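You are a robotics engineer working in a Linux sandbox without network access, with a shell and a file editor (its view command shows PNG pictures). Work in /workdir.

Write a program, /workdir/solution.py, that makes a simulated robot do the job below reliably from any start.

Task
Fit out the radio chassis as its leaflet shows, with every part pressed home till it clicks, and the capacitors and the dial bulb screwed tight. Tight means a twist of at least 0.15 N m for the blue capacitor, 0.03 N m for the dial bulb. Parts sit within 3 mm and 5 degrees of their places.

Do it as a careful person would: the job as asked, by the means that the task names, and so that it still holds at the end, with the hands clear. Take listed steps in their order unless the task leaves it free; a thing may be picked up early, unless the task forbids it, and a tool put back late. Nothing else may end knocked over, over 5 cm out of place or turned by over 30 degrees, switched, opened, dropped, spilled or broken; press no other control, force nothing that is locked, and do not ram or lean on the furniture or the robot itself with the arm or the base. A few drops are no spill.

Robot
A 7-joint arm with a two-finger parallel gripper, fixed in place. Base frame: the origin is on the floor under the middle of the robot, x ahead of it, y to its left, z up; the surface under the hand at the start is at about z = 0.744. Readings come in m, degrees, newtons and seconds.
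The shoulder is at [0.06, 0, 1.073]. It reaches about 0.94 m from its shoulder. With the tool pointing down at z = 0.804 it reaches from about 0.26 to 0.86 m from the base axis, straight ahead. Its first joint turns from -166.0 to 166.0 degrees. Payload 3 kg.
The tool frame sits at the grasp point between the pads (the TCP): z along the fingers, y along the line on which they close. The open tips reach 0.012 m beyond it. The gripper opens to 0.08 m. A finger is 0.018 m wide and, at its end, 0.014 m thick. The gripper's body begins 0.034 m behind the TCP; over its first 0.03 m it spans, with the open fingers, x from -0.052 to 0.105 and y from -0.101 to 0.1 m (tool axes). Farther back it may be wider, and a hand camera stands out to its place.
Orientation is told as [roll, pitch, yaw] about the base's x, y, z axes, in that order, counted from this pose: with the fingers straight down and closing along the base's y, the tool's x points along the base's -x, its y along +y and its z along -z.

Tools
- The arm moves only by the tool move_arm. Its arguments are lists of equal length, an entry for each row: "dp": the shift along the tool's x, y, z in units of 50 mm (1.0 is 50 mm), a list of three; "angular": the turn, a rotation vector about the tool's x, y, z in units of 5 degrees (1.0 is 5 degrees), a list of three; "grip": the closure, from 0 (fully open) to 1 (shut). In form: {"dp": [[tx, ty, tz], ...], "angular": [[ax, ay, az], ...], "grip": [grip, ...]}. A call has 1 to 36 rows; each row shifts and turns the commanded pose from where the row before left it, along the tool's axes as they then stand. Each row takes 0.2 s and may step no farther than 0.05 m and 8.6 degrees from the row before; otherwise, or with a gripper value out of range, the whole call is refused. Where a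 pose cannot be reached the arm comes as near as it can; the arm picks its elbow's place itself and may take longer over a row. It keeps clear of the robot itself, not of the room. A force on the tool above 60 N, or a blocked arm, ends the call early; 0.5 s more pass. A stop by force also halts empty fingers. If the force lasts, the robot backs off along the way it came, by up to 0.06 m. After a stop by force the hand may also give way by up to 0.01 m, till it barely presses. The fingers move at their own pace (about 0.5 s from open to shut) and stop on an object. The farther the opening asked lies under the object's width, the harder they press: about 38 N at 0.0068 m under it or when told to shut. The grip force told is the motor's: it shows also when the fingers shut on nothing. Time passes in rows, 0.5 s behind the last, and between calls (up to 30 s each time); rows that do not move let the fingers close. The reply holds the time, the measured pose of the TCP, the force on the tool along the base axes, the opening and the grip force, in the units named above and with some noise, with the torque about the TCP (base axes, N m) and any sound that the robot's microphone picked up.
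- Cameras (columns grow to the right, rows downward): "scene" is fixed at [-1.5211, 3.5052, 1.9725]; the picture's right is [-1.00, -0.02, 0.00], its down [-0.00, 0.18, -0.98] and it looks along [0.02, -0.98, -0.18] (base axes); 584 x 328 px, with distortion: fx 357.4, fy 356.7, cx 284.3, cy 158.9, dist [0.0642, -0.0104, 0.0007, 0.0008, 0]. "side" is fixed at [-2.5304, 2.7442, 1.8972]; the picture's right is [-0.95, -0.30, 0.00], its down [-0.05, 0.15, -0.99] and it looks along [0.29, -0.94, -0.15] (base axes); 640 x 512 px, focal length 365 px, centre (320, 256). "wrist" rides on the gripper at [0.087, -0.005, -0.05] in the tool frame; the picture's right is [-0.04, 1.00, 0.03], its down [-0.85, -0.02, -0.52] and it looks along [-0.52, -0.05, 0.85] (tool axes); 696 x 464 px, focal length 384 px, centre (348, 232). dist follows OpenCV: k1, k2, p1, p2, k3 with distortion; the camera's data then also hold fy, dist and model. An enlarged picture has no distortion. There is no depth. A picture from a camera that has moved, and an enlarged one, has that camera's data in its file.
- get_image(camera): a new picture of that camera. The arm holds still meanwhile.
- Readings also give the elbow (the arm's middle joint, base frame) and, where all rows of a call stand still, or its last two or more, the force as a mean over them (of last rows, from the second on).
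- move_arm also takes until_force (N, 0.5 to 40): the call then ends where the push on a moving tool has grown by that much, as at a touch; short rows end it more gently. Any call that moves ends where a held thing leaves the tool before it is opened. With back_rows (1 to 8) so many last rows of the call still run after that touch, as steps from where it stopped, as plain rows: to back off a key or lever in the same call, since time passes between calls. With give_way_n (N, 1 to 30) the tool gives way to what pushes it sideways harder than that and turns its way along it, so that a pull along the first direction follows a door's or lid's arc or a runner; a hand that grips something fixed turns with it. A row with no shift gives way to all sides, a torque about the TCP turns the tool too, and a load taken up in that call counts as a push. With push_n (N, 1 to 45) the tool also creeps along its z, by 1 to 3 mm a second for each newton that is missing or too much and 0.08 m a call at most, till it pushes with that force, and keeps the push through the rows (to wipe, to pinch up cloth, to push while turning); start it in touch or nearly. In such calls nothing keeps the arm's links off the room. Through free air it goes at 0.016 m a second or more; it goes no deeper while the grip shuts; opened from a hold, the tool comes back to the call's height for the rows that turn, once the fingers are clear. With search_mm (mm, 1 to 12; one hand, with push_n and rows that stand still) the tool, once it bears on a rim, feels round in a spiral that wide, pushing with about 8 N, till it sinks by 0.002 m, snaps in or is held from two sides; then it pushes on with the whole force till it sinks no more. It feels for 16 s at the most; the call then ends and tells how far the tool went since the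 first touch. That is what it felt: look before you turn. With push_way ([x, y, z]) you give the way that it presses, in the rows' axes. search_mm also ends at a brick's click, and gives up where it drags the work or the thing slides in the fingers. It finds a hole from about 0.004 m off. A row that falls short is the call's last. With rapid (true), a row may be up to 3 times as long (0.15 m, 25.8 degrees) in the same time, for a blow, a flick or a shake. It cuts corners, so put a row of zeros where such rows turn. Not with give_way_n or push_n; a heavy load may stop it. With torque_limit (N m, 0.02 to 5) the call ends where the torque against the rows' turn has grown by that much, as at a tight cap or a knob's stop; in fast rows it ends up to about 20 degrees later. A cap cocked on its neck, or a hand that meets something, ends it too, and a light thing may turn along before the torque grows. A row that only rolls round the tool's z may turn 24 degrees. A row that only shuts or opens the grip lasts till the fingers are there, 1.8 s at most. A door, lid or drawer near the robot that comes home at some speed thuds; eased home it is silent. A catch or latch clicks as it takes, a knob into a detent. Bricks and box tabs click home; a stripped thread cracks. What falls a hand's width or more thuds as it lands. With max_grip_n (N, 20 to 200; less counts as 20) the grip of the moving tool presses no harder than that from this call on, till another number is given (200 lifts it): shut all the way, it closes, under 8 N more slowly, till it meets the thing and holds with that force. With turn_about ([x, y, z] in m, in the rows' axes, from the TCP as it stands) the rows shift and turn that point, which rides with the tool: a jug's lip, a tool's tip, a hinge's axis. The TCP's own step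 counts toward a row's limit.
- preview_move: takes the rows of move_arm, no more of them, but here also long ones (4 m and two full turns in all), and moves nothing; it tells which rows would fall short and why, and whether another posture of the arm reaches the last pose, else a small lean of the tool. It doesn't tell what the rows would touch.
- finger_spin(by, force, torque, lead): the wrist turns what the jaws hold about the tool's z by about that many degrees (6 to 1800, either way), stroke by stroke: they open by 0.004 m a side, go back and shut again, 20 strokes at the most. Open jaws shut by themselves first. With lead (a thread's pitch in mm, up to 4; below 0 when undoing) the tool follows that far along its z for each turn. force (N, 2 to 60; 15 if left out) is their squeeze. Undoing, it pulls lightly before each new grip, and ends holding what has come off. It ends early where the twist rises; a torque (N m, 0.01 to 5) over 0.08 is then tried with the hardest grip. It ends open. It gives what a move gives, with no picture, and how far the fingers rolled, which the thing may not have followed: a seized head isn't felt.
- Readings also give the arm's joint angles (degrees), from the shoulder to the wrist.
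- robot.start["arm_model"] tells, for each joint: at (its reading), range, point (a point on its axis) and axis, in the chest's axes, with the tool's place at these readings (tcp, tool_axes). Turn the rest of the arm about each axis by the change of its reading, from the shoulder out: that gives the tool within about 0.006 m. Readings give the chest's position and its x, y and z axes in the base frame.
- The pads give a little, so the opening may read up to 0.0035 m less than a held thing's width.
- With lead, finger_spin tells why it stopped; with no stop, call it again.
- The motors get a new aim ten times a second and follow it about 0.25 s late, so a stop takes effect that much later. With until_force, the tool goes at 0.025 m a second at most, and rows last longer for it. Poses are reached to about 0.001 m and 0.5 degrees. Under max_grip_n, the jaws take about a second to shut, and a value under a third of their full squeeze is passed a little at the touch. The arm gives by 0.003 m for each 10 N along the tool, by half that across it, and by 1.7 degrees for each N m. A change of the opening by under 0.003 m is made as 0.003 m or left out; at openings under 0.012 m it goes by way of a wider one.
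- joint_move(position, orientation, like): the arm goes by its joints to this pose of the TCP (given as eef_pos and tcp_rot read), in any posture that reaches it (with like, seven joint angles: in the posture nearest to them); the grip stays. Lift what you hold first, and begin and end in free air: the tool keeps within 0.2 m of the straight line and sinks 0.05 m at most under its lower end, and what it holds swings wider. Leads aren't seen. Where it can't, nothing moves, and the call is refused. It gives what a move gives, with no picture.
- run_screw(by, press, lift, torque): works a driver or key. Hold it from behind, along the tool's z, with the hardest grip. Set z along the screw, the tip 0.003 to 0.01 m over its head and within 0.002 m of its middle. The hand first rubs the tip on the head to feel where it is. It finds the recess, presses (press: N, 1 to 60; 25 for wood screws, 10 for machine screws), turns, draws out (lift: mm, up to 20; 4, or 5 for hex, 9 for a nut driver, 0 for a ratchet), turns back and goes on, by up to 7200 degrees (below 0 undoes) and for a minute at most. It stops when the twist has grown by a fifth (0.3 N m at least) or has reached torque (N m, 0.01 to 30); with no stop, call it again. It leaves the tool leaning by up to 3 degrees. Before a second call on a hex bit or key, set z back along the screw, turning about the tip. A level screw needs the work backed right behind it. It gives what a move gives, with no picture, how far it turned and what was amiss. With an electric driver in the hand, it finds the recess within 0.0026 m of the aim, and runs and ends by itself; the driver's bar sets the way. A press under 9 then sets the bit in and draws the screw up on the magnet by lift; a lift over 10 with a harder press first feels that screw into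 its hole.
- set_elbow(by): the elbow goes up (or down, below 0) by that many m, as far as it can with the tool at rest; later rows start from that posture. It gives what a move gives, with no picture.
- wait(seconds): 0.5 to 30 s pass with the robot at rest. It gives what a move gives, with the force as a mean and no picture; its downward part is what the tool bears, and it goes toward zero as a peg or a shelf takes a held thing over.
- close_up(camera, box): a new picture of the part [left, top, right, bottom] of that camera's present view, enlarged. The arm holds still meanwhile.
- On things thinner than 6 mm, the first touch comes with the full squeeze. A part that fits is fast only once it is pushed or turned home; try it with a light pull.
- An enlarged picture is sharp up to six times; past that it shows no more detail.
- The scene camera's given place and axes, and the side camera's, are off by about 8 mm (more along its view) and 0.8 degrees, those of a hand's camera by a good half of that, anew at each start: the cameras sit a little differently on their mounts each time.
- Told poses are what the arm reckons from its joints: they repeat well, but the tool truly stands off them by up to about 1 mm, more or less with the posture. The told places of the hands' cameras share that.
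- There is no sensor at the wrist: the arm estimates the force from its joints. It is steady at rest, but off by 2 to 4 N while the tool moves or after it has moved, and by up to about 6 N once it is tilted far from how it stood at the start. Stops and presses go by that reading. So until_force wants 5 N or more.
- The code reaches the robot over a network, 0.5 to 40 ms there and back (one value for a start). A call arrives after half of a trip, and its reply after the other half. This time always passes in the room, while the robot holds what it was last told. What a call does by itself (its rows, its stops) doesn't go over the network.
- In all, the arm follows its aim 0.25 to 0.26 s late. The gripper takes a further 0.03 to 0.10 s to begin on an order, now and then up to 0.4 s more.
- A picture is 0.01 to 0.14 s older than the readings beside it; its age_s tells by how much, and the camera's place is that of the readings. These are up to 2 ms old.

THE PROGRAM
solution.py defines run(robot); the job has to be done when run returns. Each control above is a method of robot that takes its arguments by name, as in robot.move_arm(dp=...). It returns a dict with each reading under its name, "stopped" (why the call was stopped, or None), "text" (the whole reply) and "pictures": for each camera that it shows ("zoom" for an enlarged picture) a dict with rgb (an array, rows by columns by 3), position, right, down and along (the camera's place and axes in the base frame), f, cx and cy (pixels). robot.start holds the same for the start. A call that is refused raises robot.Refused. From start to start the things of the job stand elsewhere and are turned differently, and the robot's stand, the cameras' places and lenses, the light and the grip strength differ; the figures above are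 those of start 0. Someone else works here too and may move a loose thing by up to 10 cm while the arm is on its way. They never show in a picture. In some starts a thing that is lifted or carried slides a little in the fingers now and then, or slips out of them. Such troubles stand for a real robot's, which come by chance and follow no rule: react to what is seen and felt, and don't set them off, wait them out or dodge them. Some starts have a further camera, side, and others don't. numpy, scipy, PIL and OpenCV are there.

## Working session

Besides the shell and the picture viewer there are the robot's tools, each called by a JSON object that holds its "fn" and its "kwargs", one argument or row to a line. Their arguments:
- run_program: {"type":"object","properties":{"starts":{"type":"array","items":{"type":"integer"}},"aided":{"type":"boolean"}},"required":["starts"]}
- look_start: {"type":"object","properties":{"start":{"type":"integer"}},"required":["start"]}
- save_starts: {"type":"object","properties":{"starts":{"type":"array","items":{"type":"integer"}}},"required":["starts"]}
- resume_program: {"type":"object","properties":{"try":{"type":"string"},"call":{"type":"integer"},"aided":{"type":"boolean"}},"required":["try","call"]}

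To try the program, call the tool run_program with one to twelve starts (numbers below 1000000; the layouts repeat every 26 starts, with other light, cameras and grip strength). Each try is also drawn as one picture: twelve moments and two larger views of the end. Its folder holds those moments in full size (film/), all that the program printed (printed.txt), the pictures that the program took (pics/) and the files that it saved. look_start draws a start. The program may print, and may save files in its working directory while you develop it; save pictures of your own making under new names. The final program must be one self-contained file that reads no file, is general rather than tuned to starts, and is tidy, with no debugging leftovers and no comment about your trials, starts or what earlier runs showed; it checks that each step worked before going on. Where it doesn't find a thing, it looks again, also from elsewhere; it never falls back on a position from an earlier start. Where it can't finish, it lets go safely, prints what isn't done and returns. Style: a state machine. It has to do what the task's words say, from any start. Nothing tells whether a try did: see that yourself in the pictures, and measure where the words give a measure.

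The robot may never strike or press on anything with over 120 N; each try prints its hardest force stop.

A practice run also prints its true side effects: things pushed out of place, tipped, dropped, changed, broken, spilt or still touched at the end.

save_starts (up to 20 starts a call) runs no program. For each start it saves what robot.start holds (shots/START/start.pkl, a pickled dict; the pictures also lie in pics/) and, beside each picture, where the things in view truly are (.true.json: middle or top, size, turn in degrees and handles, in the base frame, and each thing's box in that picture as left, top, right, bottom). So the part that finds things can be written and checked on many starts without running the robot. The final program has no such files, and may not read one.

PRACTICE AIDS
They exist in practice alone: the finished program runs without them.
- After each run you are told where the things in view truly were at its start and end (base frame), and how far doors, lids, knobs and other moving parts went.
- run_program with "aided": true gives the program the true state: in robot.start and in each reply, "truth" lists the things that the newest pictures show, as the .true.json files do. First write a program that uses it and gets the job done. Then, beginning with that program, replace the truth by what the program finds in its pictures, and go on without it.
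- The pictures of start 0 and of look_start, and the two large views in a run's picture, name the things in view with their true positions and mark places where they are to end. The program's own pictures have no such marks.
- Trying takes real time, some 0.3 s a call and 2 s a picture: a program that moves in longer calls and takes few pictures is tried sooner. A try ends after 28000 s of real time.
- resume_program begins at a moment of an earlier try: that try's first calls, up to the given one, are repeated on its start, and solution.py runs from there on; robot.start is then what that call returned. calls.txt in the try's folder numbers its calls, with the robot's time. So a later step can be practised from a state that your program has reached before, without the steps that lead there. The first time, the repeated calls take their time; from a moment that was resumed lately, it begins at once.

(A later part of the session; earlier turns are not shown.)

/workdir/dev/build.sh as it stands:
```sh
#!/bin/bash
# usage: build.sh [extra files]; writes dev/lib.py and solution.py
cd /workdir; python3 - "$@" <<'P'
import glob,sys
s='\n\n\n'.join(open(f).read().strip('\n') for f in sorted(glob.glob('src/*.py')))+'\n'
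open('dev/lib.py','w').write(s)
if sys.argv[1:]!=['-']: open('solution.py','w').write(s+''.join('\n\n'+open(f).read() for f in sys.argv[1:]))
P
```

```bash
cd /workdir; cat src/50_arm.py
```

```text
# ---------------------------------------------------------------- the arm

FULL_OPENING = 0.08
TIP, HALF_FINGER = 0.0129, 0.009
FINGER_BOXES = [((-9, 9), (0, 14), (-5, 12.9)), ((-10.5, 10.5), (0, 26), (-34, -5))]
BODY_BOXES = [((-22, 22), (-101, 101), (-60, -34)), ((-32, 32), (-102, 102), (-100, -60)),
              ((-52, -22), (-20, 20), (-82, -46)),  # the plug behind
              ((32, 98), (-20, 20), (-85, -51)), ((98, 110), (-20, 20), (-85, -68)),  # the camera
              ((-45, 70), (-70, 45), (-140, -104))]  # the flange
EASY_JOINTS = np.radians([(-120, 120), (-50, 92), (-1, 1), (42, 165), (-125, 125), (5, 165), (-200, 110)])
GIVE = 0.4 * MM  # for each newton of a push
MOST_PUSH = 45
LEEWAY = 7  # degrees by which the joints may pass those ranges on the way


@dataclass
class Pose:
    """Place and axes (as columns) of the tool, or a stack of them."""
    position: np.ndarray
    axes: np.ndarray

    def __getitem__(self, index):
        return Pose(self.position[index], self.axes[index])

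    def __len__(self):
        return len(self.position)

    def shifted(self, by):
        position = self.position + by
        return Pose(position, np.broadcast_to(self.axes, position.shape + (3,)))

    def world(self, points):
        return points @ np.swapaxes(self.axes, -1, -2) + self.position[..., None, :]

    def to_world(self, part):
        return replace(part, centre=self.position + self.axes @ part.centre, axis=self.axes @ part.axis)

    def to_tool(self, part):
        return replace(part, centre=(part.centre - self.position) @ self.axes, axis=part.axis @ self.axes)


def join(poses):
    return Pose(np.concatenate([p.position.reshape(-1, 3) for p in poses]),
                np.concatenate([p.axes.reshape(-1, 3, 3) for p in poses]))


def box_skins(boxes, step):
    """Points (m) on the sides and the far end of boxes given in mm."""
    skins = []
    for box in boxes:
        points = np.array(list(product(*(np.linspace(*r, int(np.ceil(np.ptp(r) / step)) + 1) for r in box))))
        skins.append(points[np.isin(points[:, 0], box[0]) | np.isin(points[:, 1], box[1]) | (points[:, 2] == box[2][1])])
    return np.concatenate(skins) * MM


FINGER, BODY, ROUGH_BODY = box_skins(FINGER_BOXES, 7.5), box_skins(BODY_BOXES, 14), box_skins(BODY_BOXES, 34)


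def fingers(opening):
    """Points on both fingers in the tool's axes, for one opening or for each of many."""
    one = FINGER + np.multiply.outer(opening, [[0, 0.5, 0]])
    return np.concatenate([one, one * [1, -1, 1]], -2)


class ArmModel:
    """The arm's kinematics, for many postures at once. Postures are planned with the elbow up."""
    BALL_RADII = np.array([0.06, 0.055, 0.055, 0.055, 0.052, 0.05, 0.05, 0.05])

    def __init__(self, start):
        model, chest = start["arm_model"], np.array(start["chest position"])
        self.zero = np.radians(model["at"])
        self.pivots, self.axes = np.array(model["point"]) + chest, unit(np.array(model["axis"]))
        self.tool = Pose(np.array(model["tcp"]) + chest, np.array(model["tool_axes"]).T)
        self.crosses = np.cross(np.eye(3), self.axes[:, None])

    def forward(self, joints):
        """The tool's poses, and a point and a direction for each joint's axis."""
        rotation, shift, pivots, axes = np.tile(np.eye(3), (len(joints), 1, 1)), 0, [], []
        for angle, pivot, axis, cross in zip((joints - self.zero).T[..., None, None], self.pivots, self.axes, self.crosses):
            pivots.append(rotation @ pivot + shift)
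            axes.append(rotation @ axis)
            rotation = rotation @ (np.eye(3) + np.sin(angle) * cross + (1 - np.cos(angle)) * (cross @ cross))
            shift = pivots[-1] - rotation @ pivot
        tool = Pose(rotation @ self.tool.position + shift, rotation @ self.tool.axes)
        return tool, np.stack(pivots, 1), np.stack(axes, 1)

    def solve(self, poses, joints, rounds=14):
        """Postures near the given ones for the poses, and whether they reach them."""
        free = np.arange(7) != 2
        for _ in range(rounds):
            tool, pivots, axes = self.forward(joints)
            miss = np.hstack([poses.position - tool.position, 0.15 * np.cross(tool.axes, poses.axes, axis=1).sum(2)])
            slopes = np.concatenate([np.cross(axes, tool.position[:, None] - pivots), 0.3 * axes], 2) * free[:, None]
            step = (slopes @ np.linalg.solve(np.swapaxes(slopes, 1, 2) @ slopes + 1e-4 * np.eye(6), miss[..., None]))[..., 0]
            joints = joints + step / np.maximum(1, np.abs(step).max(1, keepdims=True) / 0.5)
            joints[:, 3] = np.clip(joints[:, 3], 0.55, 3.0)
        return joints, np.linalg.norm(miss, axis=1) < MM

    def first_guess(self, poses):
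        """A posture that has the poses' orientations and is bent toward them."""
        joints = np.tile([0.0, 0.5, 0.0, 1.7, 0.0, 0.0, 0.0], (len(poses), 1))
        joints[:, 0] = np.radians(azimuth(poses.position - 0.2 * poses.axes[..., 2] - SHOULDER))
        tool, _, axes = self.forward(joints)
        wrist = np.stack([np.cross(axes[:, 5], axes[:, 4]), axes[:, 5], axes[:, 4]], 2)
        m = np.swapaxes(wrist, 1, 2) @ poses.axes @ np.swapaxes(tool.axes, 1, 2) @ wrist
        joints[:, 4] = np.arctan2(m[:, 1, 2], np.maximum(m[:, 0, 2], 0.3))
        joints[:, 5] = np.maximum(np.arccos(np.clip(m[:, 2, 2], -1, 1)), 0.5)
        joints[:, 6] = np.arctan2(m[:, 1, 0] - m[:, 0, 1], m[:, 0, 0] + m[:, 1, 1]) - joints[:, 4]
        return joints

    def postures(self, poses, leeway=0.0):
        """A posture for each pose and how strained it is; the strain is infinite where none is found."""
        joints, reached = self.solve(poses, self.first_guess(poses))
        middle, half = EASY_JOINTS.mean(1), np.ptp(EASY_JOINTS, axis=1) / 2
        off = (joints - middle + np.pi) % (2 * np.pi) - np.pi
        beyond = np.degrees(np.abs(off) - half).max(1, initial=0)
        return middle + off, np.where(reached & (beyond <= leeway), ((off / half) ** 6).sum(1) + beyond, np.inf)

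    def clearance(self, joints, scene):
        """How far the forearm and the wrist stay from the scene."""
        _, pivots, axes = self.forward(joints)
        elbow, wrist, last, side = pivots[:, 3], pivots[:, 5], pivots[:, 6], axes[:, 5]
        knuckle = last + axes[:, 6] * ((wrist - last) * axes[:, 6]).sum(1, keepdims=True)
        balls = [(elbow + wrist) / 2, wrist - 0.1 * axes[:, 4] + 0.06 * side, wrist, wrist + 0.04 * side,
                 wrist + 0.082 * side, knuckle - 0.04 * axes[:, 6], knuckle, knuckle + 0.06 * axes[:, 6]]
        return (scene.clearance(np.stack(balls, 1), 0.12) - self.BALL_RADII).min(1)


def to_column(points):
    """How far points stay from the robot's own column."""
    return flat_distance(points, SHOULDER) - 0.14


class Setback(Exception):
    """A step has not worked; the program looks again and starts it anew."""


class Arm:
    """Moves the tool and keeps the newest readings."""

    def __init__(self, robot):
        self.robot, self.model = robot, ArmModel(robot.start)
        self.opening, self.clicked = FULL_OPENING, False
        self.note(robot.start)

    def note(self, reply):
        axes = Rotation.from_euler("xyz", reply["tcp_rot"], degrees=True).as_matrix() @ TOOL_DOWN
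        self.pose = Pose(np.array(reply["eef_pos"], float), axes)
        self.joints = np.radians(reply["joint angles"])
        self.width, self.force = reply["grip_width"], np.array(reply["ft_force"], float)
        self.stopped = reply.get("stopped") or ""
        heard = [line for line in reply.get("text", "").splitlines() if "heard" in line]
        self.clicked |= any("snap" in line or "click" in line for line in heard)

    @property
    def empty(self):
        return self.width < 4 * MM

    def call(self, control, **arguments):
        try:
            self.note(getattr(self.robot, control)(**arguments))
        except self.robot.Refused as refusal:
            raise Setback(f"{control} was refused: {refusal}") from refusal

    def rows(self, shifts, turns, **options):
        closure = float(np.clip(1 - self.opening / FULL_OPENING, 0, 1))
        self.call("move_arm", dp=(shifts / 0.05).tolist(), angular=(np.degrees(turns) / 5).tolist(),
                  grip=[closure] * len(shifts), **options)

    def rest(self, rows=1, **options):
        self.rows(np.zeros((rows, 3)), np.zeros((rows, 3)), **options)

    def set_opening(self, opening):
        self.opening = min(opening, FULL_OPENING)
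        self.rest(2)

    def follow(self, way, speed, **options):
        """Goes through the poses at about that speed (m/s), gently at both ends, unless something stops it."""
        way = join([self.pose, way])
        turns = Rotation.from_matrix(way.axes)
        legs = np.maximum(np.linalg.norm(np.diff(way.position, axis=0), axis=1) / (0.2 * speed),
                          (turns[:-1].inv() * turns[1:]).magnitude() / np.radians(min(8, 60 * speed)))
        run = np.append(0, np.cumsum(legs + 1e-6))
        ramp = 1 + int(speed / 0.08)
        count = int(np.ceil(run[-1])) + ramp - 1
        pace = np.minimum(np.minimum(np.arange(count), np.arange(count)[::-1]) + 1, ramp)
        at = np.append(0, np.cumsum(pace)) / pace.sum() * run[-1]
        places, turns = np.stack([np.interp(at, run, c) for c in way.position.T], 1), Slerp(run, turns)(at)
        shifts, twists = turns[:-1].inv().apply(np.diff(places, axis=0)), (turns[:-1].inv() * turns[1:]).as_rotvec()
        for first in range(0, count, 36):
            self.rows(shifts[first:first + 36], twists[first:first + 36], **options)
            if self.stopped:
                break

    def miss(self, pose):
        """How far the tool is from the pose, counting a degree as a millimetre."""
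        angle = Rotation.from_matrix(self.pose.axes.T @ pose.axes).magnitude()
        return max(np.linalg.norm(self.pose.position - pose.position), np.degrees(angle) * MM)

    def raise_elbow(self):
        joints, strain = self.model.postures(join([self.pose]), LEEWAY)
        planned, present = self.model.forward(np.vstack([joints, self.joints]))[1][:, 3, 2]
        if np.isfinite(strain[0]) and planned > present + 0.015:
            self.call("set_elbow", by=float(planned - present))

    def plan_way(self, goal, joints, scene, load):
        """A way that rises, swings over by the joints and ends above the goal, keeping the load's points clear."""
        share = np.linspace(0, 1, 31)[:, None]
        postures = self.joints + share * (joints - self.joints)
        swing = self.model.forward(postures)[0]
        swing = swing.shifted((1 - share) * (self.pose.position - swing.position[0])
                              + share * (goal.position - swing.position[-1]))
        lowest = scene.height(swing.world(load)).min(1)
        between = np.interp(share[:, 0], (0, 1), lowest[[0, -1]])
        home = scene.table.frame.world([0, 450, 0])
        inward = unit((home - swing.position) * [1, 1, 0]) * np.minimum(1, 5 * np.minimum(share, 1 - share))
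        best, best_lack = None, np.inf
        for level, pull in sorted(product((0.06, 0.09, 0.12, 0.15, 0.18, 0.24, 0.32), (0, 0.04, 0.1, 0.18)), key=sum):
            way = swing.shifted(np.outer(np.maximum(between, level) - lowest, UP) + pull * inward)
            points = way.world(load)
            bent, reached = self.model.solve(way, postures, 6)
            around = np.minimum(scene.to_walls(points), to_column(points)).min(1)
            gaps = [scene.to_solids(points, 0.03).min(1) - 0.02, around - min(0.025, *around[[0, -1]]) + MM,
                    self.model.clearance(bent, scene) - 0.015, np.where(reached, 0, -0.008)]
            lack = -np.min(gaps)
            if lack < best_lack - MM:
                best, best_lack = way, lack
            if lack <= 0:
                break
        if best_lack > 0.012:
            raise Setback("no clear way leads there")
        return best

    def glide(self, way, speed):
        """A move through free air, which nothing should stop."""
        self.follow(way, speed)
        if self.stopped:
            raise Setback(self.stopped)

    def feel(self, way, speed, force=7):
        """A move that ends at a touch; tells whether it did."""
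        self.follow(way, speed, until_force=force)
        if self.stopped and "force" not in self.stopped:
            raise Setback(self.stopped)
        return bool(self.stopped)

    def push_way(self):
        """Downward and a little aside, because the loaded arm yields outward and along the tool."""
        return unit(-UP + (0.25 * self.pose.axes[:, 2] - 0.14 * heading(azimuth(self.pose.position))) * [1, 1, 0])

    def push(self, force, **options):
        way = self.push_way() @ self.pose.axes
        self.rest(4, push_n=min(force, MOST_PUSH), push_way=way.tolist(), **options)
        if force > MOST_PUSH and not (self.clicked or self.stopped):
            self.rows(np.outer([0.5, 0.5, 0, 0], way) * (force - MOST_PUSH) * GIVE, np.zeros((4, 3)))

    def relax(self):
        """Takes off what is left of a push."""
        if self.force[2] > 5:
            self.feel(self.pose.shifted(-GIVE * self.force[2] * self.push_way()), 0.02)

    def load(self, held):
        return np.concatenate([ROUGH_BODY, fingers(max(self.opening, self.width))] + ([held.skin()[::7]] if held else []))

    def come_down(self, goal, scene, held=None):
        """Goes straight to the goal, and feels its way wherever anything is near."""
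        way = goal.shifted(np.linspace(1, 0, 25)[:, None] * (self.pose.position - goal.position))
        free = np.logical_and.accumulate(scene.clearance(way.world(self.load(held)), 0.02).min(1) > 0.015).sum()
        if free > 3:
            self.glide(way[free - 1], 0.1)
        if free < len(way) and self.feel(goal, 0.02):
            raise Setback("the hand met something")

    def swing_over(self, goal, scene, held=None):
        """Brings the tool, with the part that it may hold, to a clear place straight above the goal."""
        joints, strain = self.model.postures(join([goal]), LEEWAY)
        if np.isinf(strain[0]):
            raise Setback("the place is out of reach")
        way, speed = self.plan_way(goal, joints[0], scene, self.load(held)), 0.13 if held else 0.2
        if self.miss(way[0]) > 5 * MM:
            self.glide(way[0], speed)
        if self.miss(way[-1]) > 2 * MM or self.miss(way[15]) > 2 * MM:
            self.glide(way, speed)
        self.raise_elbow()
        if self.miss(way[-1]) > 8 * MM:
            raise Setback("the arm fell short")


class Camera:
    """The camera on the hand."""

    def __init__(self, arm):
        self.arm, self.mount_error = arm, np.zeros(6)
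        view = self.view(arm.robot.start["pictures"]["wrist"])
        self.mount = Pose((view.eye - arm.pose.position) @ arm.pose.axes,
                          Rotation.from_matrix(arm.pose.axes.T @ view.axes).as_matrix())

    def view(self, picture):
        return View(picture, self.arm.pose, self.arm.width, self.mount_error)

    def shoot(self):
        self.arm.call("wait", seconds=0.5)
        return self.view(self.arm.robot.get_image(camera="wrist")["pictures"]["wrist"])

    def aimed(self, eyes, target, rolls, pitches):
        """Poses that show the target that many degrees above the middle, the picture's foot toward the roll."""
        along = unit(target - eyes)
        right = unit(np.cross(heading(rolls), along))
        axes = np.stack([right, np.cross(along, right), along], -1) @ turn("x", -pitches) @ self.mount.axes.T
        return Pose(eyes - axes @ self.mount.position, axes)

    def look(self, scene, target, offset, rolls=range(0, 360, 15), held=None):
        """A view of the target from as near that offset as the arm gets with ease; a list of one or none."""
        pull, lift, roll, pitch = np.array(list(product((0, 0.02, 0.05, 0.09, 0.15, 0.24), (0, 0.05, 0.11), rolls, (3, 15)))).T
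        inward = unit((scene.table.frame.world([0, 450, 0]) - target - offset) * [1, 1, 0])
        poses = self.aimed(target + offset + np.outer(pull, inward) + np.outer(lift, UP), target, roll, pitch)
        joints, strain = self.arm.model.postures(poses)
        points = poses.world(self.arm.load(held))
        gap = np.minimum.reduce([scene.clearance(points), to_column(points), scene.height(points) - 0.07]).min(1)
        gap = np.minimum(gap, self.arm.model.clearance(joints, scene))
        cost = strain + 30 * (pull + lift) + 0.6 * np.linalg.norm(joints - self.arm.joints, axis=1) + 0.01 * pitch
        cost[gap < 0.03] = np.inf
        if np.isinf(cost.min()):
            return []
        pose = poses[np.argmin(cost)]
        self.arm.swing_over(pose, scene, held)
        if self.arm.miss(pose) > 0.01:
            self.arm.glide(pose, 0.15)
        return [self.shoot()]
```

```bash
cd /workdir; cat src/30_parts.py; cat src/00_head.py
```

```text
# ---------------------------------------------------------------- the parts
# Every part is round: its profile lists (height over the foot, radius) in design mm, band by band.

def big_valve(colour):
    return [("black", (0, 11), (2, 12.8), (11, 12.8), (12, 14.3), (21.5, 14.3)),
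            (colour, (41, 16.5), (52, 16.5), (64, 11.5), (74, 11.5), (78.3, 8), (80, 4)),
            ("brass", (87, 4))]


PROFILES = {
    "dial bulb": [("brass", (0, 3.4), (1.3, 4.8), (13, 4.8)), ("cream", (16, 6.8), (28, 6.8), (31, 5.3), (34, 2))],
    "fuse": [("silver", (0, 5), (9, 5)), ("cream", (29, 5)), ("silver", (38, 5))],
    "aerial rod": [("black", (0, 5), (20, 5)), ("copper", (36, 5)), ("black", (64, 5)),
                   ("copper", (80, 5)), ("black", (100, 5))],
    "red valve": big_valve("red"),
    "gold valve": big_valve("gold"),
    "grey valve": big_valve("grey"),
    "capacitor": [("silver", (0, 6.5), (1.8, 8), (9, 8)), ("blue", (9, 13.9), (68, 13.9)),
                  ("silver", (70.5, 13.6), (72, 12))],
    "glass valve": [("silver", (0, 9), (1.8, 10.4), (12, 10.4)), ("glass", (16, 10.4)),
                    ("anode", (43.5, 10.4)), ("glass", (49.5, 10.4), (53, 8), (56, 3), (60, 1))],
    "coil": [("brown", (0, 7.2), (2, 8.8), (9, 8.8)), ("copper", (9, 16), (61, 16), (64, 13))],
    "screening can": [("hollow", (0, 14.8)), ("tin", (0, 15.8), (66.3, 15.8)), ("silver", (68.3, 13.6)),
                      ("tin", (68.3, 6.5)), ("hole", (68.3, 0.1))],
}
COLOURS = {  # mean and spread of the tones, counted from the picture's lightness and the hue of the plate
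    "black": ((-0.95, 0.15, 0.05), (0.32, 0.22, 0.15)), "grey": ((-0.38, 0.01, -0.05), (0.25, 0.09, 0.07)),
    "silver": ((-0.05, 0.08, 0.01), (0.36, 0.18, 0.16)), "tin": ((0.02, 0.06, 0.0), (0.36, 0.16, 0.13)),
    "glass": ((-0.38, 0.28, 0.19), (0.27, 0.23, 0.2)), "cream": ((0.33, 0.06, 0.06), (0.25, 0.08, 0.08)),
    "brass": ((-0.38, 0.4, 0.56), (0.36, 0.24, 0.23)), "gold": ((-0.32, 0.41, 0.89), (0.32, 0.16, 0.2)),
    "copper": ((-0.55, 0.93, 0.65), (0.4, 0.26, 0.22)), "red": ((-0.52, 1.41, 0.53), (0.28, 0.26, 0.22)),
    "blue": ((-0.56, -0.46, -0.53), (0.3, 0.19, 0.13)), "hole": ((-1.3, 0.18, 0.05), (0.35, 0.2, 0.2)),
    "brown": ((-0.84, 0.56, 0.31), (0.38, 0.25, 0.23)), "anode": ((-0.45, 0.17, 0.1), (0.25, 0.21, 0.18)),
    "hollow": ((-0.9, 0.2, 0.1), (0.35, 0.25, 0.2)), "mirrored wood": ((-0.15, 0.4, 0.38), (0.36, 0.33, 0.36)),
}


class Kind:
    """The shape of one kind of part in metres, with heights counted from its middle."""
    CELL = 0.5 * MM

    def __init__(self, name, scale):
        self.name, self.mm = name, MM * scale
        corners = [(colour, *corner) for colour, *band in PROFILES[name] for corner in band]
        corners = [(corners[0][0], 0, 0)] + corners + [(*corners[-1][:2], 0)]
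        self.colours = np.array([c[0] for c in corners[1:]])
        self.length = corners[-1][1] * self.mm
        self.profile = np.array([c[1:] for c in corners]) * self.mm - [self.length / 2, 0]
        self.radius = self.profile[:, 1].max()
        self.normals = unit(np.diff(self.profile, axis=0))[:, ::-1] * [-1, 1]
        self.spacing = self.length / 40 + self.radius / 10
        self.spread_samples()
        heights, radii = np.ogrid[-0.15:0.15:self.CELL, 0:0.15:self.CELL]
        inside = radii < self.radius_at(heights)
        self.distances = self.CELL * (ndimage.distance_transform_edt(~inside) - ndimage.distance_transform_edt(inside))

    def spread_samples(self):
        """Places along the flanks and around the rims, where edges may show, and all over the skin."""
        run = np.append(0, np.cumsum(np.linalg.norm(np.diff(self.profile, axis=0), axis=1)))
        at = np.arange(self.spacing / 2, run[-1], self.spacing)
        face = np.searchsorted(run, at) - 1
        places = np.stack([np.interp(at, run, p) for p in self.profile.T], 1)
        self.flank, self.flank_face = (a[self.normals[face, 1] > 0.1] for a in (places, face))
        self.rim_corner, self.rim_angle = self.go_round(self.profile)
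        place, angle = self.go_round(places)
        self.skin, self.skin_normals = revolve(places[place], angle), revolve(self.normals[face[place]], angle)
        bands, self.skin_band = np.unique(self.colours[face[place]], return_inverse=True)
        self.skin_tones = np.array([COLOURS[band] for band in bands])[self.skin_band]
        self.skin_mirrors = bands[self.skin_band] == "tin"

    def go_round(self, places):
        """Indices of the places and angles, evenly spaced around the circles through the places."""
        counts = (2 * np.pi * places[:, 1] / self.spacing).astype(int)
        angles = [2 * np.pi * (np.arange(n) + 0.5) / max(n, 1) for n in counts]
        return np.repeat(np.arange(len(counts)), counts), np.concatenate(angles)

    def radius_at(self, heights):
        return np.interp(heights, *self.profile.T, left=0, right=0)


@dataclass(eq=False)
class Part:
    """A part at a pose; its axis points from the foot to the top."""
    kind: Kind
    centre: np.ndarray
    axis: np.ndarray
    score: float = 0.0

    def at(self, heights):
        return self.centre + np.multiply.outer(heights, self.axis)

    @property
    def extent(self):
        return np.abs(self.axis) * self.kind.length / 2 + self.kind.radius * np.sqrt(1.0001 - self.axis ** 2)

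    def distance(self, points):
        offsets = points - self.centre
        heights = offsets @ self.axis
        radii = np.sqrt(np.maximum((offsets ** 2).sum(-1) - heights ** 2, 0))
        return ndimage.map_coordinates(self.kind.distances, np.array([heights + 0.15, radii]) / Kind.CELL,
                                       order=0, mode="nearest")

    def skin(self):
        return self.centre + self.kind.skin @ self.frame().T

    def frame(self, toward=UP):
        """Columns: the axis, a direction across, and the direction off the axis nearest to toward."""
        across = unit(np.cross(toward + [1e-6, 2e-6, 0], self.axis))
        return np.column_stack([self.axis, across, np.cross(self.axis, across)])

    def outline(self, eye):
        """Points and tangents of the edges that show from the eye."""
        kind, frame = self.kind, self.frame(eye - self.centre)
        local_eye = (eye - self.centre) @ frame

        def facing_limit(face, place):
            normal = kind.normals[face]
            return ((normal * place).sum(1) - normal[:, 0] * local_eye[0]) / (normal[:, 1] * local_eye[2] + 1e-9)

        limit = facing_limit(kind.flank_face, kind.flank)
        grazed = np.abs(limit) < 1
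        corner = kind.rim_corner
        lower, upper = (np.cos(kind.rim_angle) > facing_limit(f, kind.profile[corner]) for f in (corner - 1, corner))
        shows = (lower ^ upper) | (lower & (kind.colours[corner - 1] != kind.colours[corner]))
        points = [revolve(kind.profile[corner[shows]], kind.rim_angle[shows])]
        tangents = [np.cross([1, 0, 0], points[0])]
        for angle in (np.arccos(limit[grazed]), -np.arccos(limit[grazed])):
            points.append(revolve(kind.flank[grazed], angle))
            tangents.append(revolve(kind.normals[kind.flank_face[grazed], ::-1] * [1, -1], angle))
        points, tangents = np.concatenate(points), unit(np.concatenate(tangents))
        ray = points + np.geomspace(0.002, 0.05, 8)[:, None, None] * unit(local_eye - points)
        free = (np.hypot(ray[..., 1], ray[..., 2]) > kind.radius_at(ray[..., 0]) - 0.2 * MM).all(0)
        return self.centre + points[free] @ frame.T, tangents[free] @ frame.T


def revolve(places, angles):
    """Points at (height, radius) places, turned about the first axis away from the third."""
    height, radius = np.moveaxis(places, -1, 0)
    return np.stack(np.broadcast_arrays(height, radius * np.sin(angles), radius * np.cos(angles)), -1)


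def edges_near(view, part, reach, moves, hidden):
    """Edges across the part's outline in one view.

    For each visible outline point: offsets (m) and strengths of the edges, how far the point goes across the
    outline under each of the small moves (shift and turn), its weight on each of the outline's four sides,
    and the size of a pixel there.
    """
    points, tangents = part.outline(view.eye)
    keep = view.sees(points) & ~hidden(points, view.eye)
    points, tangents = points[keep], tangents[keep]
    pixels = view.project(points)
    size = ((points - view.eye) @ view.axes[:, 2] / view.f)[:, None]
    along = (view.project(points + 1e-5 * tangents) - pixels) * size / 1e-5
    across = unit(along)[:, ::-1] * [1, -1]
    shifted = points + 1e-5 * (moves[:, None, :3] + np.cross(moves[:, None, 3:], points - part.centre))
    slopes = ((view.project(shifted) - pixels) * across * size).sum(2).T / 1e-5

    offsets = np.linspace(-reach, reach, 25)
    span = np.maximum(0.9, reach / 12 / size)
    line = pixels[:, None] + offsets[:, None] * (across / size)[:, None]
    tone = np.array([[view.tone(line + (span * (a * across + 1.5 * b * unit(along)))[:, None])
                      for b in (-1, 0, 1)] for a in (-1, 1)])
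    step = np.linalg.norm((tone[1] - tone[0]).mean(0), axis=2)
    skew = np.linalg.norm((tone[:, 2] - tone[:, 0]).mean(0), axis=2) / 1.5
    before, here, after = step[:, :-2], step[:, 1:-1], step[:, 2:]
    contrast = np.maximum(here - skew[:, 1:-1], 0) * ((here > before) & (here >= after))
    fraction = np.clip((before - after) / np.minimum(2 * (before - 2 * here + after), -1e-9), -0.5, 0.5)
    strength = contrast ** 2 / (contrast ** 2 + 0.07 ** 2) * view.shows(line[:, 1:-1])
    height, aside, _ = ((points - part.centre) @ part.frame(view.eye - part.centre)).T
    side = np.where(np.abs(tangents @ part.axis) < 0.8, height > 0, 2 + (aside > 0))
    weights = np.eye(4)[side] * np.linalg.norm(along, axis=1, keepdims=True)
    return offsets[1:-1] + fraction * reach / 12, strength, slopes, weights, size[:, 0]


def nothing_hidden(points, eye):
    return np.zeros(len(points), bool)


def fit_part(views, part, moves, reaches, hidden=nothing_hidden):
    """The part, shifted and turned by about the given moves, so that its outline lies on the views' edges."""
    x, fitted = np.zeros(len(moves)), part
    for reach in reaches:
        offsets, strength, slopes, sides, size = map(
            np.concatenate, zip(*(edges_near(v, fitted, reach, moves, hidden) for v in views)))
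        offsets += (slopes @ x)[:, None]
        weight, finest = sides.sum(1), np.hypot(0.7 * size, 0.25 * MM)
        for width in np.geomspace(reach / 1.5, reach / 12, 12):
            blur = np.maximum(width, finest)
            match = strength * np.exp(-0.5 * ((offsets - (slopes @ x)[:, None]) / blur[:, None]) ** 2)
            total = (match ** 2).sum(1) + 1e-12
            weighted = slopes.T * (weight * total / (total + 0.2) / np.hypot(blur / 2, 2 * finest) ** 2)
            x = np.linalg.solve(weighted @ slopes + np.eye(len(x)), weighted @ ((match ** 2 * offsets).sum(1) / total))
        shift, twist = np.split(x @ moves, 2)
        overall = match.max(1) @ weight / (weight.sum() + 5)
        score = 1 / np.mean((sides.sum(0) + 4) / (match.max(1) @ sides + 4 * overall + 1e-9))
        fitted = Part(part.kind, part.centre + shift, spin(twist) @ part.axis, score)
    return fitted


def colour_match(views, part, white, hidden=nothing_hidden):
    """From 0 to 1: how well the views show the colours of the part's bands on its skin."""
    kind, points = part.kind, part.skin()
    normals = kind.skin_normals @ part.frame().T
    matches = areas = np.zeros(kind.skin_band.max() + 1)
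    for view in views:
        to_eye = unit(view.eye - points)
        facing = (to_eye * normals).sum(1)
        seen = np.flatnonzero(facing > 0.2)
        seen = seen[view.sees(points[seen]) & ~hidden(points[seen], view.eye)]
        tones = kind.skin_tones[seen]
        tones[(kind.skin_mirrors & (2 * facing * normals[:, 2] < to_eye[:, 2]))[seen]] = COLOURS["mirrored wood"]
        off = view.tone(view.project(points[seen])) - [view.lightness, *white[1:]] - tones[:, 0]
        off[:, 0] = 1.25 * (off[:, 0] - 0.6 * off[:, 0].sum() / (len(off) + 1))
        match = 1 / (1 + (((off / tones[:, 1]) ** 2).sum(1) / 7) ** 2)
        matches = matches + np.bincount(kind.skin_band[seen], (facing[seen] - 0.2) * match, len(areas))
        areas = areas + np.bincount(kind.skin_band[seen], facing[seen] - 0.2, len(areas))
    return float(np.exp(np.average(np.log(matches / (areas + 1e-9) + 0.03), weights=np.sqrt(areas) + 1e-9)))


def fit_held(view, tool, part, hidden):
    """The part as it now lies between the pads; it has slid or swung only if that explains the view clearly better."""
    view = copy(view)
    view.clear = np.full_like(view.clear, 255)
    moves = np.kron(np.eye(2), tool.axes.T)
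    moves[4, :3] = np.cross(tool.axes[:, 1], part.centre - tool.position)
    aside, better = (0.003, 1.5) if angle_between(tool.axes[:, 2], -UP) > 30 else (0.0007, 1.13)
    firm = moves * np.array([0.0004, 0.0003, 0.0007, 0.003, 0.005, 0.003])[:, None]
    loose = moves * np.array([aside, 0.0003, 0.004, 0.003, 0.08, 0.003])[:, None]
    stayed = fit_part([view], part, firm, (0.002, 0.001), hidden)
    starts = [replace(part, centre=part.centre - sunk * MM * UP + swung * moves[4, :3],
                      axis=spin(swung * moves[4, 3:]) @ part.axis)
              for sunk, swung in ((0, 0), (4, 0), (-4, 0), (8, 0), (12, 0), (0, 0.12), (0, -0.12))]
    slid = max((fit_part([view], start, loose, (0.004, 0.002, 0.001), hidden) for start in starts), key=lambda p: p.score)
    return slid if slid.score > max(better * stayed.score, 0.35) else stayed
"""Fits out the radio chassis as its leaflet shows."""
from collections import Counter
from copy import copy
from dataclasses import dataclass, replace
from enum import Enum, auto
from functools import cache
from itertools import cycle, islice, permutations, product

import cv2
import numpy as np
from scipy import fft, ndimage
from scipy.spatial.transform import Rotation, Slerp


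# ---------------------------------------------------------------- geometry

MM = 0.001
UP = np.array([0.0, 0.0, 1.0])
TOOL_DOWN = np.diag([-1.0, 1.0, -1.0])
SHOULDER = np.array([0.06, 0.0, 1.073])
ROUGH_TABLE_Z = 0.744


def unit(v):
    return v / np.maximum(np.linalg.norm(v, axis=-1, keepdims=True), 1e-12)


def turn(axis, degrees):
    """Rotation matrix (or a stack of them) about 'x', 'y' or 'z'."""
    vector = np.radians(degrees)[..., None] * np.eye(3)["xyz".index(axis)]
    return Rotation.from_rotvec(vector).as_matrix()


def spin(vector):
    return Rotation.from_rotvec(vector).as_matrix()


def heading(degrees):
    a = np.radians(degrees)
    return np.stack([np.cos(a), np.sin(a), 0 * a], -1)


def azimuth(v):
    return np.degrees(np.arctan2(v[..., 1], v[..., 0]))


def angle_between(a, b):
    return np.degrees(np.arccos(np.clip(np.sum(unit(a) * unit(b), -1), -1, 1)))


def flat_distance(a, b):
    return np.linalg.norm((a - b)[..., :2], axis=-1)


def corner_distance(a, b):
    """Signed distance from a square corner, given the distances beyond its two sides."""
    return np.hypot(np.maximum(a, 0), np.maximum(b, 0)) + np.minimum(np.maximum(a, b), 0)


class Grid:
    """A raster on a plane: columns run along axes[:, 0], rows along axes[:, 1]."""

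    def __init__(self, origin, axes, x_range, y_range, step):
        self.axes, self.step = axes, step
        self.corner = origin + axes[:, :2] @ [x_range[0], y_range[0]]
        self.shape = tuple(int(round((r[1] - r[0]) / step)) + 1 for r in (y_range, x_range))

    def point(self, row, col):
        return self.corner + self.step * (np.multiply.outer(col, self.axes[:, 0])
                                          + np.multiply.outer(row, self.axes[:, 1]))

    def points(self):
        return self.point(*np.indices(self.shape))

    def cell(self, points):
        local = (points - self.corner) @ self.axes[:, :2] / self.step
        return local[..., 1], local[..., 0]

    def window(self, middle, half):
        """The slices and the grid of the cells around a point."""
        first, last = (np.clip(np.round(np.array(self.cell(middle)) + side * half / self.step).astype(int),
                               0, np.array(self.shape) - 1) for side in (-1, 1))
        y_range, x_range = np.transpose([first, last]) * self.step
        return tuple(map(slice, first, last + 1)), Grid(self.corner, self.axes, x_range, y_range, self.step)


def robust_fit(misses, start, tolerances):
    """Minimises the rows of misses(x), playing down outliers, with a unit pull of x toward zero."""
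    x = np.array(start, float)
    for tolerance in tolerances:
        base = misses(x)
        weight = np.broadcast_to(1 / (1 + (base ** 2).sum(1, keepdims=True) / tolerance ** 2), base.shape)
        slope = np.stack([(misses(x + 1e-3 * e) - base).ravel() / 1e-3 for e in np.eye(len(x))], 1)
        weighted = slope.T * weight.ravel()
        x -= np.linalg.solve(weighted @ slope + np.eye(len(x)), weighted @ base.ravel() + x)
    return x
```

```bash
cd /workdir; cat dev/rl.py; cat dev/stress.py; grep -n "no place" runs/032_start13/log.txt | head -3; awk 'NR>=1' runs/032_start13/log.txt | grep -n -B14 -m1 "no place" | cut -c1-220
```

```text
from util import *
import glob,json,types
class Run:
    def __init__(s,name):
        s.dir=glob.glob(f'/workdir/runs/{name}')[0] if not name.startswith('/') else name
        D=pickle.load(open(s.dir+'/log.pkl','rb')); s.data,s.start=D['data'],D['start']
        s.files=[f for f in sorted(glob.glob(s.dir+'/pics/*_wrist.png'),key=lambda f:int(os.path.basename(f).split('_')[0]))][1:]; s.K=None
    def rec(s,n): return s.data[n-1]
    def pose(s,n): return Pose(s.rec(n)['p'],s.rec(n)['R'])
    def view(s,n):
        f=s.files[n-1]; p=json.load(open(f[:-4]+'.json')); p['rgb']=cv2.imread(f)[...,::-1]
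        return DV(p,s.pose(n),s.rec(n)['w'],s.data[-1]['err'])
    def chassis(s,n): return Placement(**s.rec(n)['chassis'])
    def kinds(s):
        s.K=s.K or {n:Kind(n,s.data[-1]['chassis']['scale']) for n in PROFILES}; return s.K
    def part(s,t): return Part(s.kinds()[t[0]],*t[1:])
    def bench(s,n):
        r=s.rec(n); b=Bench.__new__(Bench); b.arm=Arm(types.SimpleNamespace(start=s.start)); b.arm.pose=s.pose(n); b.arm.joints=r['q']; b.arm.width=r['w']
        b.chassis=s.chassis(n); b.table=Table(Placement(**r['table'][0]),*r['table'][1:]); b.kinds=s.kinds(); b.white=r['white']; b.cards=[Placement(**k) for k in r['cards']]
        b.holders=[Block(Placement(**h),(-60,60),(-135,135),HOLDER_TOP) for h in r['holders']]; b.clutter=[]; b.loose=[s.part(t) for t in r['loose']]; b.seats=leaflet_seats(r['names'][5:8]); b.leads=[]; b.doubted=[]; b.just_seen=[]
        for x,d in zip(b.seats,r['done']): x.done=d
        return b
def show(v,parts=(),pts=(),label='',gain=1.2):
    im=bgr(v.rgb*gain)
    for p in parts:
        for u in v.project(p.outline(v.eye)[0]): cv2.circle(im,np.int32(np.clip(u.round(),-9,999)),1,(0,255,0),-1)
    for u in (v.project(np.array(pts)) if len(pts) else []): cv2.circle(im,np.int32(np.clip(u.round(),-99,999)),9,(0,0,255))
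    cv2.putText(im,label,(4,18),0,0.6,(255,255,255),2); return im
if __name__=='__main__':
    ims=[]
    for a in sys.argv[1:]:
        if not a.isdigit(): R=Run(a); continue
        n=int(a); r=R.rec(n); P=[R.part(t) for t in r['loose']]+([R.pose(n).to_world(R.part(r['held']))] if r['held'] else [])
        v=R.view(n); ims.append(show(v,[p for p in P if (p.centre-v.eye)@v.axes[:,2]>0.03],R.chassis(n).world(MARKS[:,:3]) if r['chassis'] else [],f"{n} {r['state']}"))
    tile(ims,min(len(ims),3 if len(ims)!=4 else 2))
_hook=hook
def hook(job):
    """forces the fallbacks"""
    global aim
    seen=set(); press=job.press; aim0=aim
    def press2():
        n=job.seat.name
        if n in('coil','screening can','fuse','glass valve','red valve') and ('t',n) not in seen and not job.arm.clicked:
            seen.add(('t',n)); job.arm.push(10)
            if not job.arm.clicked: return State.TAMP
        return press()
    job.press=press2
    ins=job.insert; off=[0]
    def ins2():
        n=job.seat.name; off[0]=0
        if n in('capacitor','gold valve','dial bulb') or (n in('coil','glass valve','screening can') and len(job.bench.free_seats(n))==1):
            if ('o',n) not in seen: seen.add(('o',n)); off[0]=0.003; log('   OFFSET')
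        try: return ins()
        finally: off[0]=0
    job.insert=ins2
    aim=lambda p,h,g: aim0(p,h,g).shifted(np.array([0,off[0],0]))
    _hook(job)
256:   !! SETBACK there is no place to set the part down [0.535 0.204 0.822] [ 21.  42.   7.  94. -13.  89.  -6.]
259:   !! SETBACK there is no place to set the part down [0.535 0.204 0.852] [ 21.  39.   7.  95. -13.  91.  -6.]
262:   !! SETBACK there is no place to set the part down [0.535 0.203 0.882] [ 21.  36.   7.  95. -13.  94.  -7.]
242-      #568 move_arm {'until_force': 7} [569.4  98.2 889. ] F [0.0, 0.5, -0.1] T [-0.2, -0.12, -0.08] w 0.0 | stopped in row 18: UF
243-      #569 move_arm {'push_n': 10} [569.4  98.3 887.9] F [-0.6, 0.4, 10.5] T [-0.23, 0.08, -0.19] w 0.0 | mean force: [-0.45, 0.47, 8.91]
244-      #570 move_arm {'push_n': 18} [569.5  98.1 886.8] F [-0.2, 1.3, 17.4] T [-0.28, 0.1, -0.16] w 0.0 | mean force: [-0.24, 0.93, 15.91]
245-      #571 move_arm {'push_n': 26} [568.9  98.3 883.2] F [0.0, -0.3, 2.5] T [0.2, 0.15, -0.15] w 0.0 | mean force: [-2.56, 1.16, 22.57] / heard: snap / stopped in row 2: the force on the tool passed its limit at 60 N
246-[1016s #573 p118 cpu40] CHECK red valve
247-   chassis True moved [-0.  -0.1 -0.2] 0.03 err [ 0.7 -0.5]
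248-   sight check red valve s0.61 tilt 0 (true 0) err [ 0.2 -0.2  0.3] off [ 0.1  0.1 -0.2]
249-[1016s #575 p119 cpu41] INSPECT glass valve
250-   saw glass valve s0.33 tilt 180 (true 0) err [ 0.5 -0.7  0.2]
251-   grasp glass valve use2 c8.3 skew-0 lean-45 roll-0 at [-1. -0.  1.] w19.4 open33 xyz [0.535 0.204 0.78 ]
252-[1025s #581 p121 cpu42] PICK glass valve
253-   sight pick glass valve s0.36 tilt 180 (true 0) err [ 0.1 -1.2  0.2] off [-0.3 -0.6 -0. ]
254-      #588 move_arm {} [535.1 204.3 782.2] F [0.2, 0.9, 0.2] T [-0.14, 0.21, 0.07] w 0.0189 | mean force: [0.19, 1.02, 0.21]
255-[1036s #589 p122 cpu42] SET_DOWN glass valve
256:   !! SETBACK there is no place to set the part down [0.535 0.204 0.822] [ 21.  42.   7.  94. -13.  89.  -6.]
```

```bash
cd /workdir; for s in 8 13; do echo == $s; grep -A7 "OFFSET" runs/032_start$s/log.txt | grep -v "chassis\|held" | cut -c1-330 | head -48; done
```

```text
== 8
   OFFSET
      #192 move_arm {'until_force': 7} [586.5  42.5 816.7] F [0.1, -1.0, -0.6] T [0.08, -0.1, 0.04] w 0.0111 | stopped in row 6: UF
      #193 move_arm {'push_n': 10} [586.8  42.5 816.7] F [-1.5, -1.4, 10.0] T [0.1, -0.16, 0.02] w 0.0111 | mean force: [-1.84, -1.52, 9.75]
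--
   OFFSET
      #371 move_arm {'until_force': 7} [585.6 -74.4 843.2] F [-0.1, -2.6, -3.6] T [-0.19, 0.04, 0.02] w 0.0248 | stopped in row 7: UF
   short 5.2 aside [-0.4 -2.1]
[568s #371 p86 cpu39] SCREW capacitor
--
   OFFSET
      #521 move_arm {'until_force': 7} [585.3 -14.3 859.6] F [-0.7, -6.1, 0.6] T [0.18, 0.02, -0.08] w 0.0205 | stopped in row 7: UF
      #522 move_arm {'push_n': 10} [585.1 -15.  857.8] F [-1.1, -6.4, 9.9] T [-0.08, 0.18, -0.12] w 0.0205 | mean force: [-0.88, -6.21, 8.26]
   short 6.9 aside [ 0.  -1.8]
--
   OFFSET
      #996 move_arm {'until_force': 7} [524.5 110.9 832.3] F [1.7, -2.8, -0.2] T [-0.07, 0.08, 0.11] w 0.0178 | stopped in row 8: UF
   short 7.0 aside [-0.1 -0.6]
[1637s #996 p192 cpu79] PRESS glass valve
--
   OFFSET
      #1090 move_arm {'until_force': 7} [525.4 -69.4 835.5] F [1.7, -4.2, 0.7] T [-0.12, -0.01, 0.07] w 0.0297 | stopped in row 8: UF
   short 4.5 aside [ 0.6 -1.2]
[1762s #1090 p208 cpu83] PRESS coil
--
   OFFSET
      #1385 move_arm {'until_force': 7} [526.5  -8.  844.2] F [1.3, 0.7, -1.9] T [-0.23, 0.07, 0.09] w 0.0294 | stopped in row 10: UF
   short 11.1 aside [0.5 0.2]
[2195s #1385 p252 cpu95] PRESS screening can
== 13
   OFFSET
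      #194 move_arm {'until_force': 7} [527.3  43.5 826.4] F [0.1, 1.4, 1.5] T [-0.13, 0.32, -0.16] w 0.0111 | stopped in row 7: UF
      #195 move_arm {'push_n': 10} [527.3  43.6 826.4] F [-0.9, 1.7, 9.6] T [-0.05, 0.01, -0.01] w 0.0111 | mean force: [-1.05, 1.56, 8.79]
--
   OFFSET
      #317 move_arm {'until_force': 7} [640.9  36.2 853.7] F [-0.6, -1.1, 1.2] T [-0.05, 0.06, 0.0] w 0.0248 | stopped in row 8: UF
   short 4.3 aside [-0.  -2.3]
[500s #317 p75 cpu32] SCREW capacitor
--
   OFFSET
      #447 move_arm {'until_force': 7} [582.8  40.4 870.7] F [-0.8, 1.6, 0.9] T [-0.36, -0.04, -0.02] w 0.0219 | stopped in row 8: UF
      #448 move_arm {'push_n': 10} [582.9  40.2 870.7] F [-1.1, 0.3, 9.4] T [-0.16, 0.16, -0.16] w 0.0219 | mean force: [-0.86, 0.26, 8.35]
--
   OFFSET
      #920 move_arm {'until_force': 7} [456.3 -13.7 843.7] F [0.8, 1.9, 1.1] T [-0.2, 0.09, -0.21] w 0.0179 | stopped in row 7: UF
      #921 move_arm {'push_n': 10} [456.1 -13.7 843.7] F [0.9, 1.2, 8.4] T [-0.23, 0.1, -0.24] w 0.0179 | mean force: [0.57, 1.36, 8.6]
--
   OFFSET
      #1075 move_arm {'until_force': 7} [634.6 -23.2 843.3] F [0.0, -2.2, 2.6] T [-0.18, -0.04, -0.05] w 0.0298 | stopped in row 10: UF
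   short 1.1 aside [ 0.2 -1.1]
[1723s #1075 p201 cpu58] PRESS coil
--
   OFFSET
      #1303 move_arm {'until_force': 7} [575.4 -17.9 854.8] F [0.5, 1.1, 2.6] T [-0.12, 0.1, -0.04] w 0.0296 | stopped in row 10: UF
   short 10.9 aside [0.3 0.7]
[2051s #1303 p238 cpu65] PRESS screening can
```

```bash
cd /workdir; export OMP_NUM_THREADS=1; sed -n 256,330p runs/032_start13/log.txt | grep -v "SETBACK there\|RECOVER\|SET_DOWN" | cut -c1-200; dev/build.sh -; python3 dev/rl.py 032_start13 120 121 122
```

```text
      #601 move_arm {'until_force': 7} [534.2 203.4 782.1] F [-0.3, 0.7, 0.9] T [0.01, -0.03, -0.1] w 0.0189 | stopped in row 35: UF
[1060s #603 p122 cpu42] SEARCH glass valve
   saw glass valve s0.39 tilt 0 (true 0) err [ 0.5 -0.6  7.7]
   saw glass valve s0.30 tilt 93 (true 90) err [-0.8  0.9 -1. ]
   grasp glass valve use0 c0.5 skew-0 lean90 roll-0 at [ 0.  0. 18.] w19.4 open33 xyz [0.534 0.203 0.788]
[1074s #615 p126 cpu43] PICK glass valve
   sight pick glass valve s0.25 tilt 0 (true 0) err [ 0.6 -0.1  7.7] off [0.2 0.5 0. ]
      #622 move_arm {} [534.8 202.6 805.3] F [1.0, 0.0, 1.0] T [-0.07, 0.29, -0.1] w 0.0175 | mean force: [0.99, -0.1, 1.03]
[1084s #623 p127 cpu43] INSERT glass valve
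   held glass valve s0.55 tilt 0 (true 0) err [-0.   0.2 -0.7] | prior  [ 0.5  0.  -7.4] slid 6.6
   chassis True moved [ 0.  -0.1  0.2] -0.06 err [ 0.7 -0.7]
   held glass valve s0.55 tilt 0 (true 0) err [ 0.5  0.1 -0.8] | prior  [ 0.5  0.  -1.3] slid 0.3
   chassis True moved [-0.  -0.1 -0.1] -0.01 err [ 0.6 -0.7]
   held glass valve s0.53 tilt 0 (true 0) err [-0.3 -0.  -0.2] | prior  [-0.2  0.3  0.2] slid 0.3
   chassis True moved [0.1 0.2 0.1] -0.03 err [ 0.8 -0.6]
      #637 move_arm {'until_force': 7} [456.3 -16.4 849.7] F [-0.6, 1.0, 5.0] T [-0.08, 0.0, -0.17] w 0.0175 | stopped in row 10: UF
   short 7.2 aside [0.6 0.1]
[1098s #637 p130 cpu44] PRESS glass valve
      #638 move_arm {'push_n': 10} [456.  -16.4 848.6] F [-0.1, 0.3, 9.7] T [-0.04, -0.19, -0.03] w 0.0175 | mean force: [-0.1, 0.24, 8.5]
   short 6.1 aside [0.3 0.1]
[1100s #638 p130 cpu44] TAMP glass valve
      #644 move_arm {'push_n': 10} [453.9 -16.3 834.3] F [0.3, 1.2, 1.1] T [-0.25, 0.09, 0.08] w 0.0 | mean force: [0.91, 0.93, 2.11]
      #645 move_arm {'push_n': 18} [452.2 -16.1 819.3] F [0.4, 0.2, 2.2] T [-0.09, 0.03, -0.18] w 0.0 | mean force: [0.77, 0.71, 1.61]
   !! SETBACK the part does not click [ 0.457 -0.017  0.842] [  -3.    4.    1.  157.   -0.   20. -106.]
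[1124s #651 p130 cpu44] SEARCH glass valve
   saw screening can s0.65 tilt 89 (true 90) err [ 0.4 -0.3 -0.5]
   saw glass valve s0.26 tilt 91 (true 90) err [-0.   2.   0.1]
   grasp glass valve use2 c9.3 skew0 lean-20 roll-0 at [-10.  -0.   5.] w19.4 open33 xyz [ 0.354 -0.026  0.754]
[1138s #663 p134 cpu45] PICK glass valve
   sight pick glass valve s0.41 tilt 91 (true 90) err [0.4 1.2 0.1] off [ 0.5 -0.9  0. ]
      #670 move_arm {} [346.6 -25.2 762.9] F [1.6, 0.5, 1.7] T [-0.15, 0.09, 0.08] w 0.0177 | mean force: [1.32, 0.48, 1.71]
      #675 move_arm {'until_force': 7} [ 482.9 -311.5  763. ] F [-0.1, 1.1, 1.9] T [0.06, 0.12, 0.09] w 0.0177 | stopped in row 13: UF
[1160s #677 p135 cpu45] INSPECT glass valve
   saw glass valve s0.44 tilt 91 (true 90) err [ 0.4 -0.6  0.4]
   grasp glass valve use1 c3.4 skew-0 lean45 roll0 at [ 4.  0. 17.] w19.4 open33 xyz [ 0.491 -0.308  0.754]
[1166s #684 p137 cpu46] PICK glass valve
   sight pick glass valve s0.53 tilt 91 (true 90) err [ 0.2 -0.7  0.4] off [-0.2 -0.1  0. ]
      #691 move_arm {} [ 477.2 -311.8  762.9] F [-1.8, 1.4, 2.5] T [-0.03, 0.14, -0.21] w 0.0177 | mean force: [-1.9, 1.36, 2.54]
   held glass valve s0.50 tilt 0 (true 1) err [-0.1 -0.7  0.3] | prior  [-0.1 -0.6 -0. ] slid 0.4
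      #698 move_arm {'until_force': 7} [ 481.6 -312.3  787.7] F [-0.5, 1.6, 2.2] T [-0.31, 0.01, -0.03] w 0.0177 | stopped in row 13: UF
[1196s #700 p139 cpu46] INSPECT glass valve
   saw glass valve s0.36 tilt 0 (true 0) err [ 0.1 -0.7 -0.4]
   grasp glass valve use0 c0.3 skew-0 lean90 roll0 at [-0. -0. 18.] w19.4 open33 xyz [ 0.49  -0.31   0.773]
[1205s #706 p141 cpu47] PICK glass valve
   sight pick glass valve s0.42 tilt 0 (true 0) err [ 0.1 -0.9 -0.5] off [ 0.  -0.2 -0.1]
      #713 move_arm {} [ 489.1 -309.5  790.7] F [1.1, 1.2, 2.2] T [-0.03, 0.07, 0.09] w 0.018 | mean force: [0.96, 1.23, 2.04]
[1215s #714 p142 cpu47] INSERT glass valve
   held glass valve s0.63 tilt 0 (true 0) err [-0.6 -0.6  0.4] | prior  [-0.8 -0.4  0.2] slid 0.2
   chassis True moved [-0.2 -0.3 -0.3] 0.14 err [ 0.6 -0.8]
```

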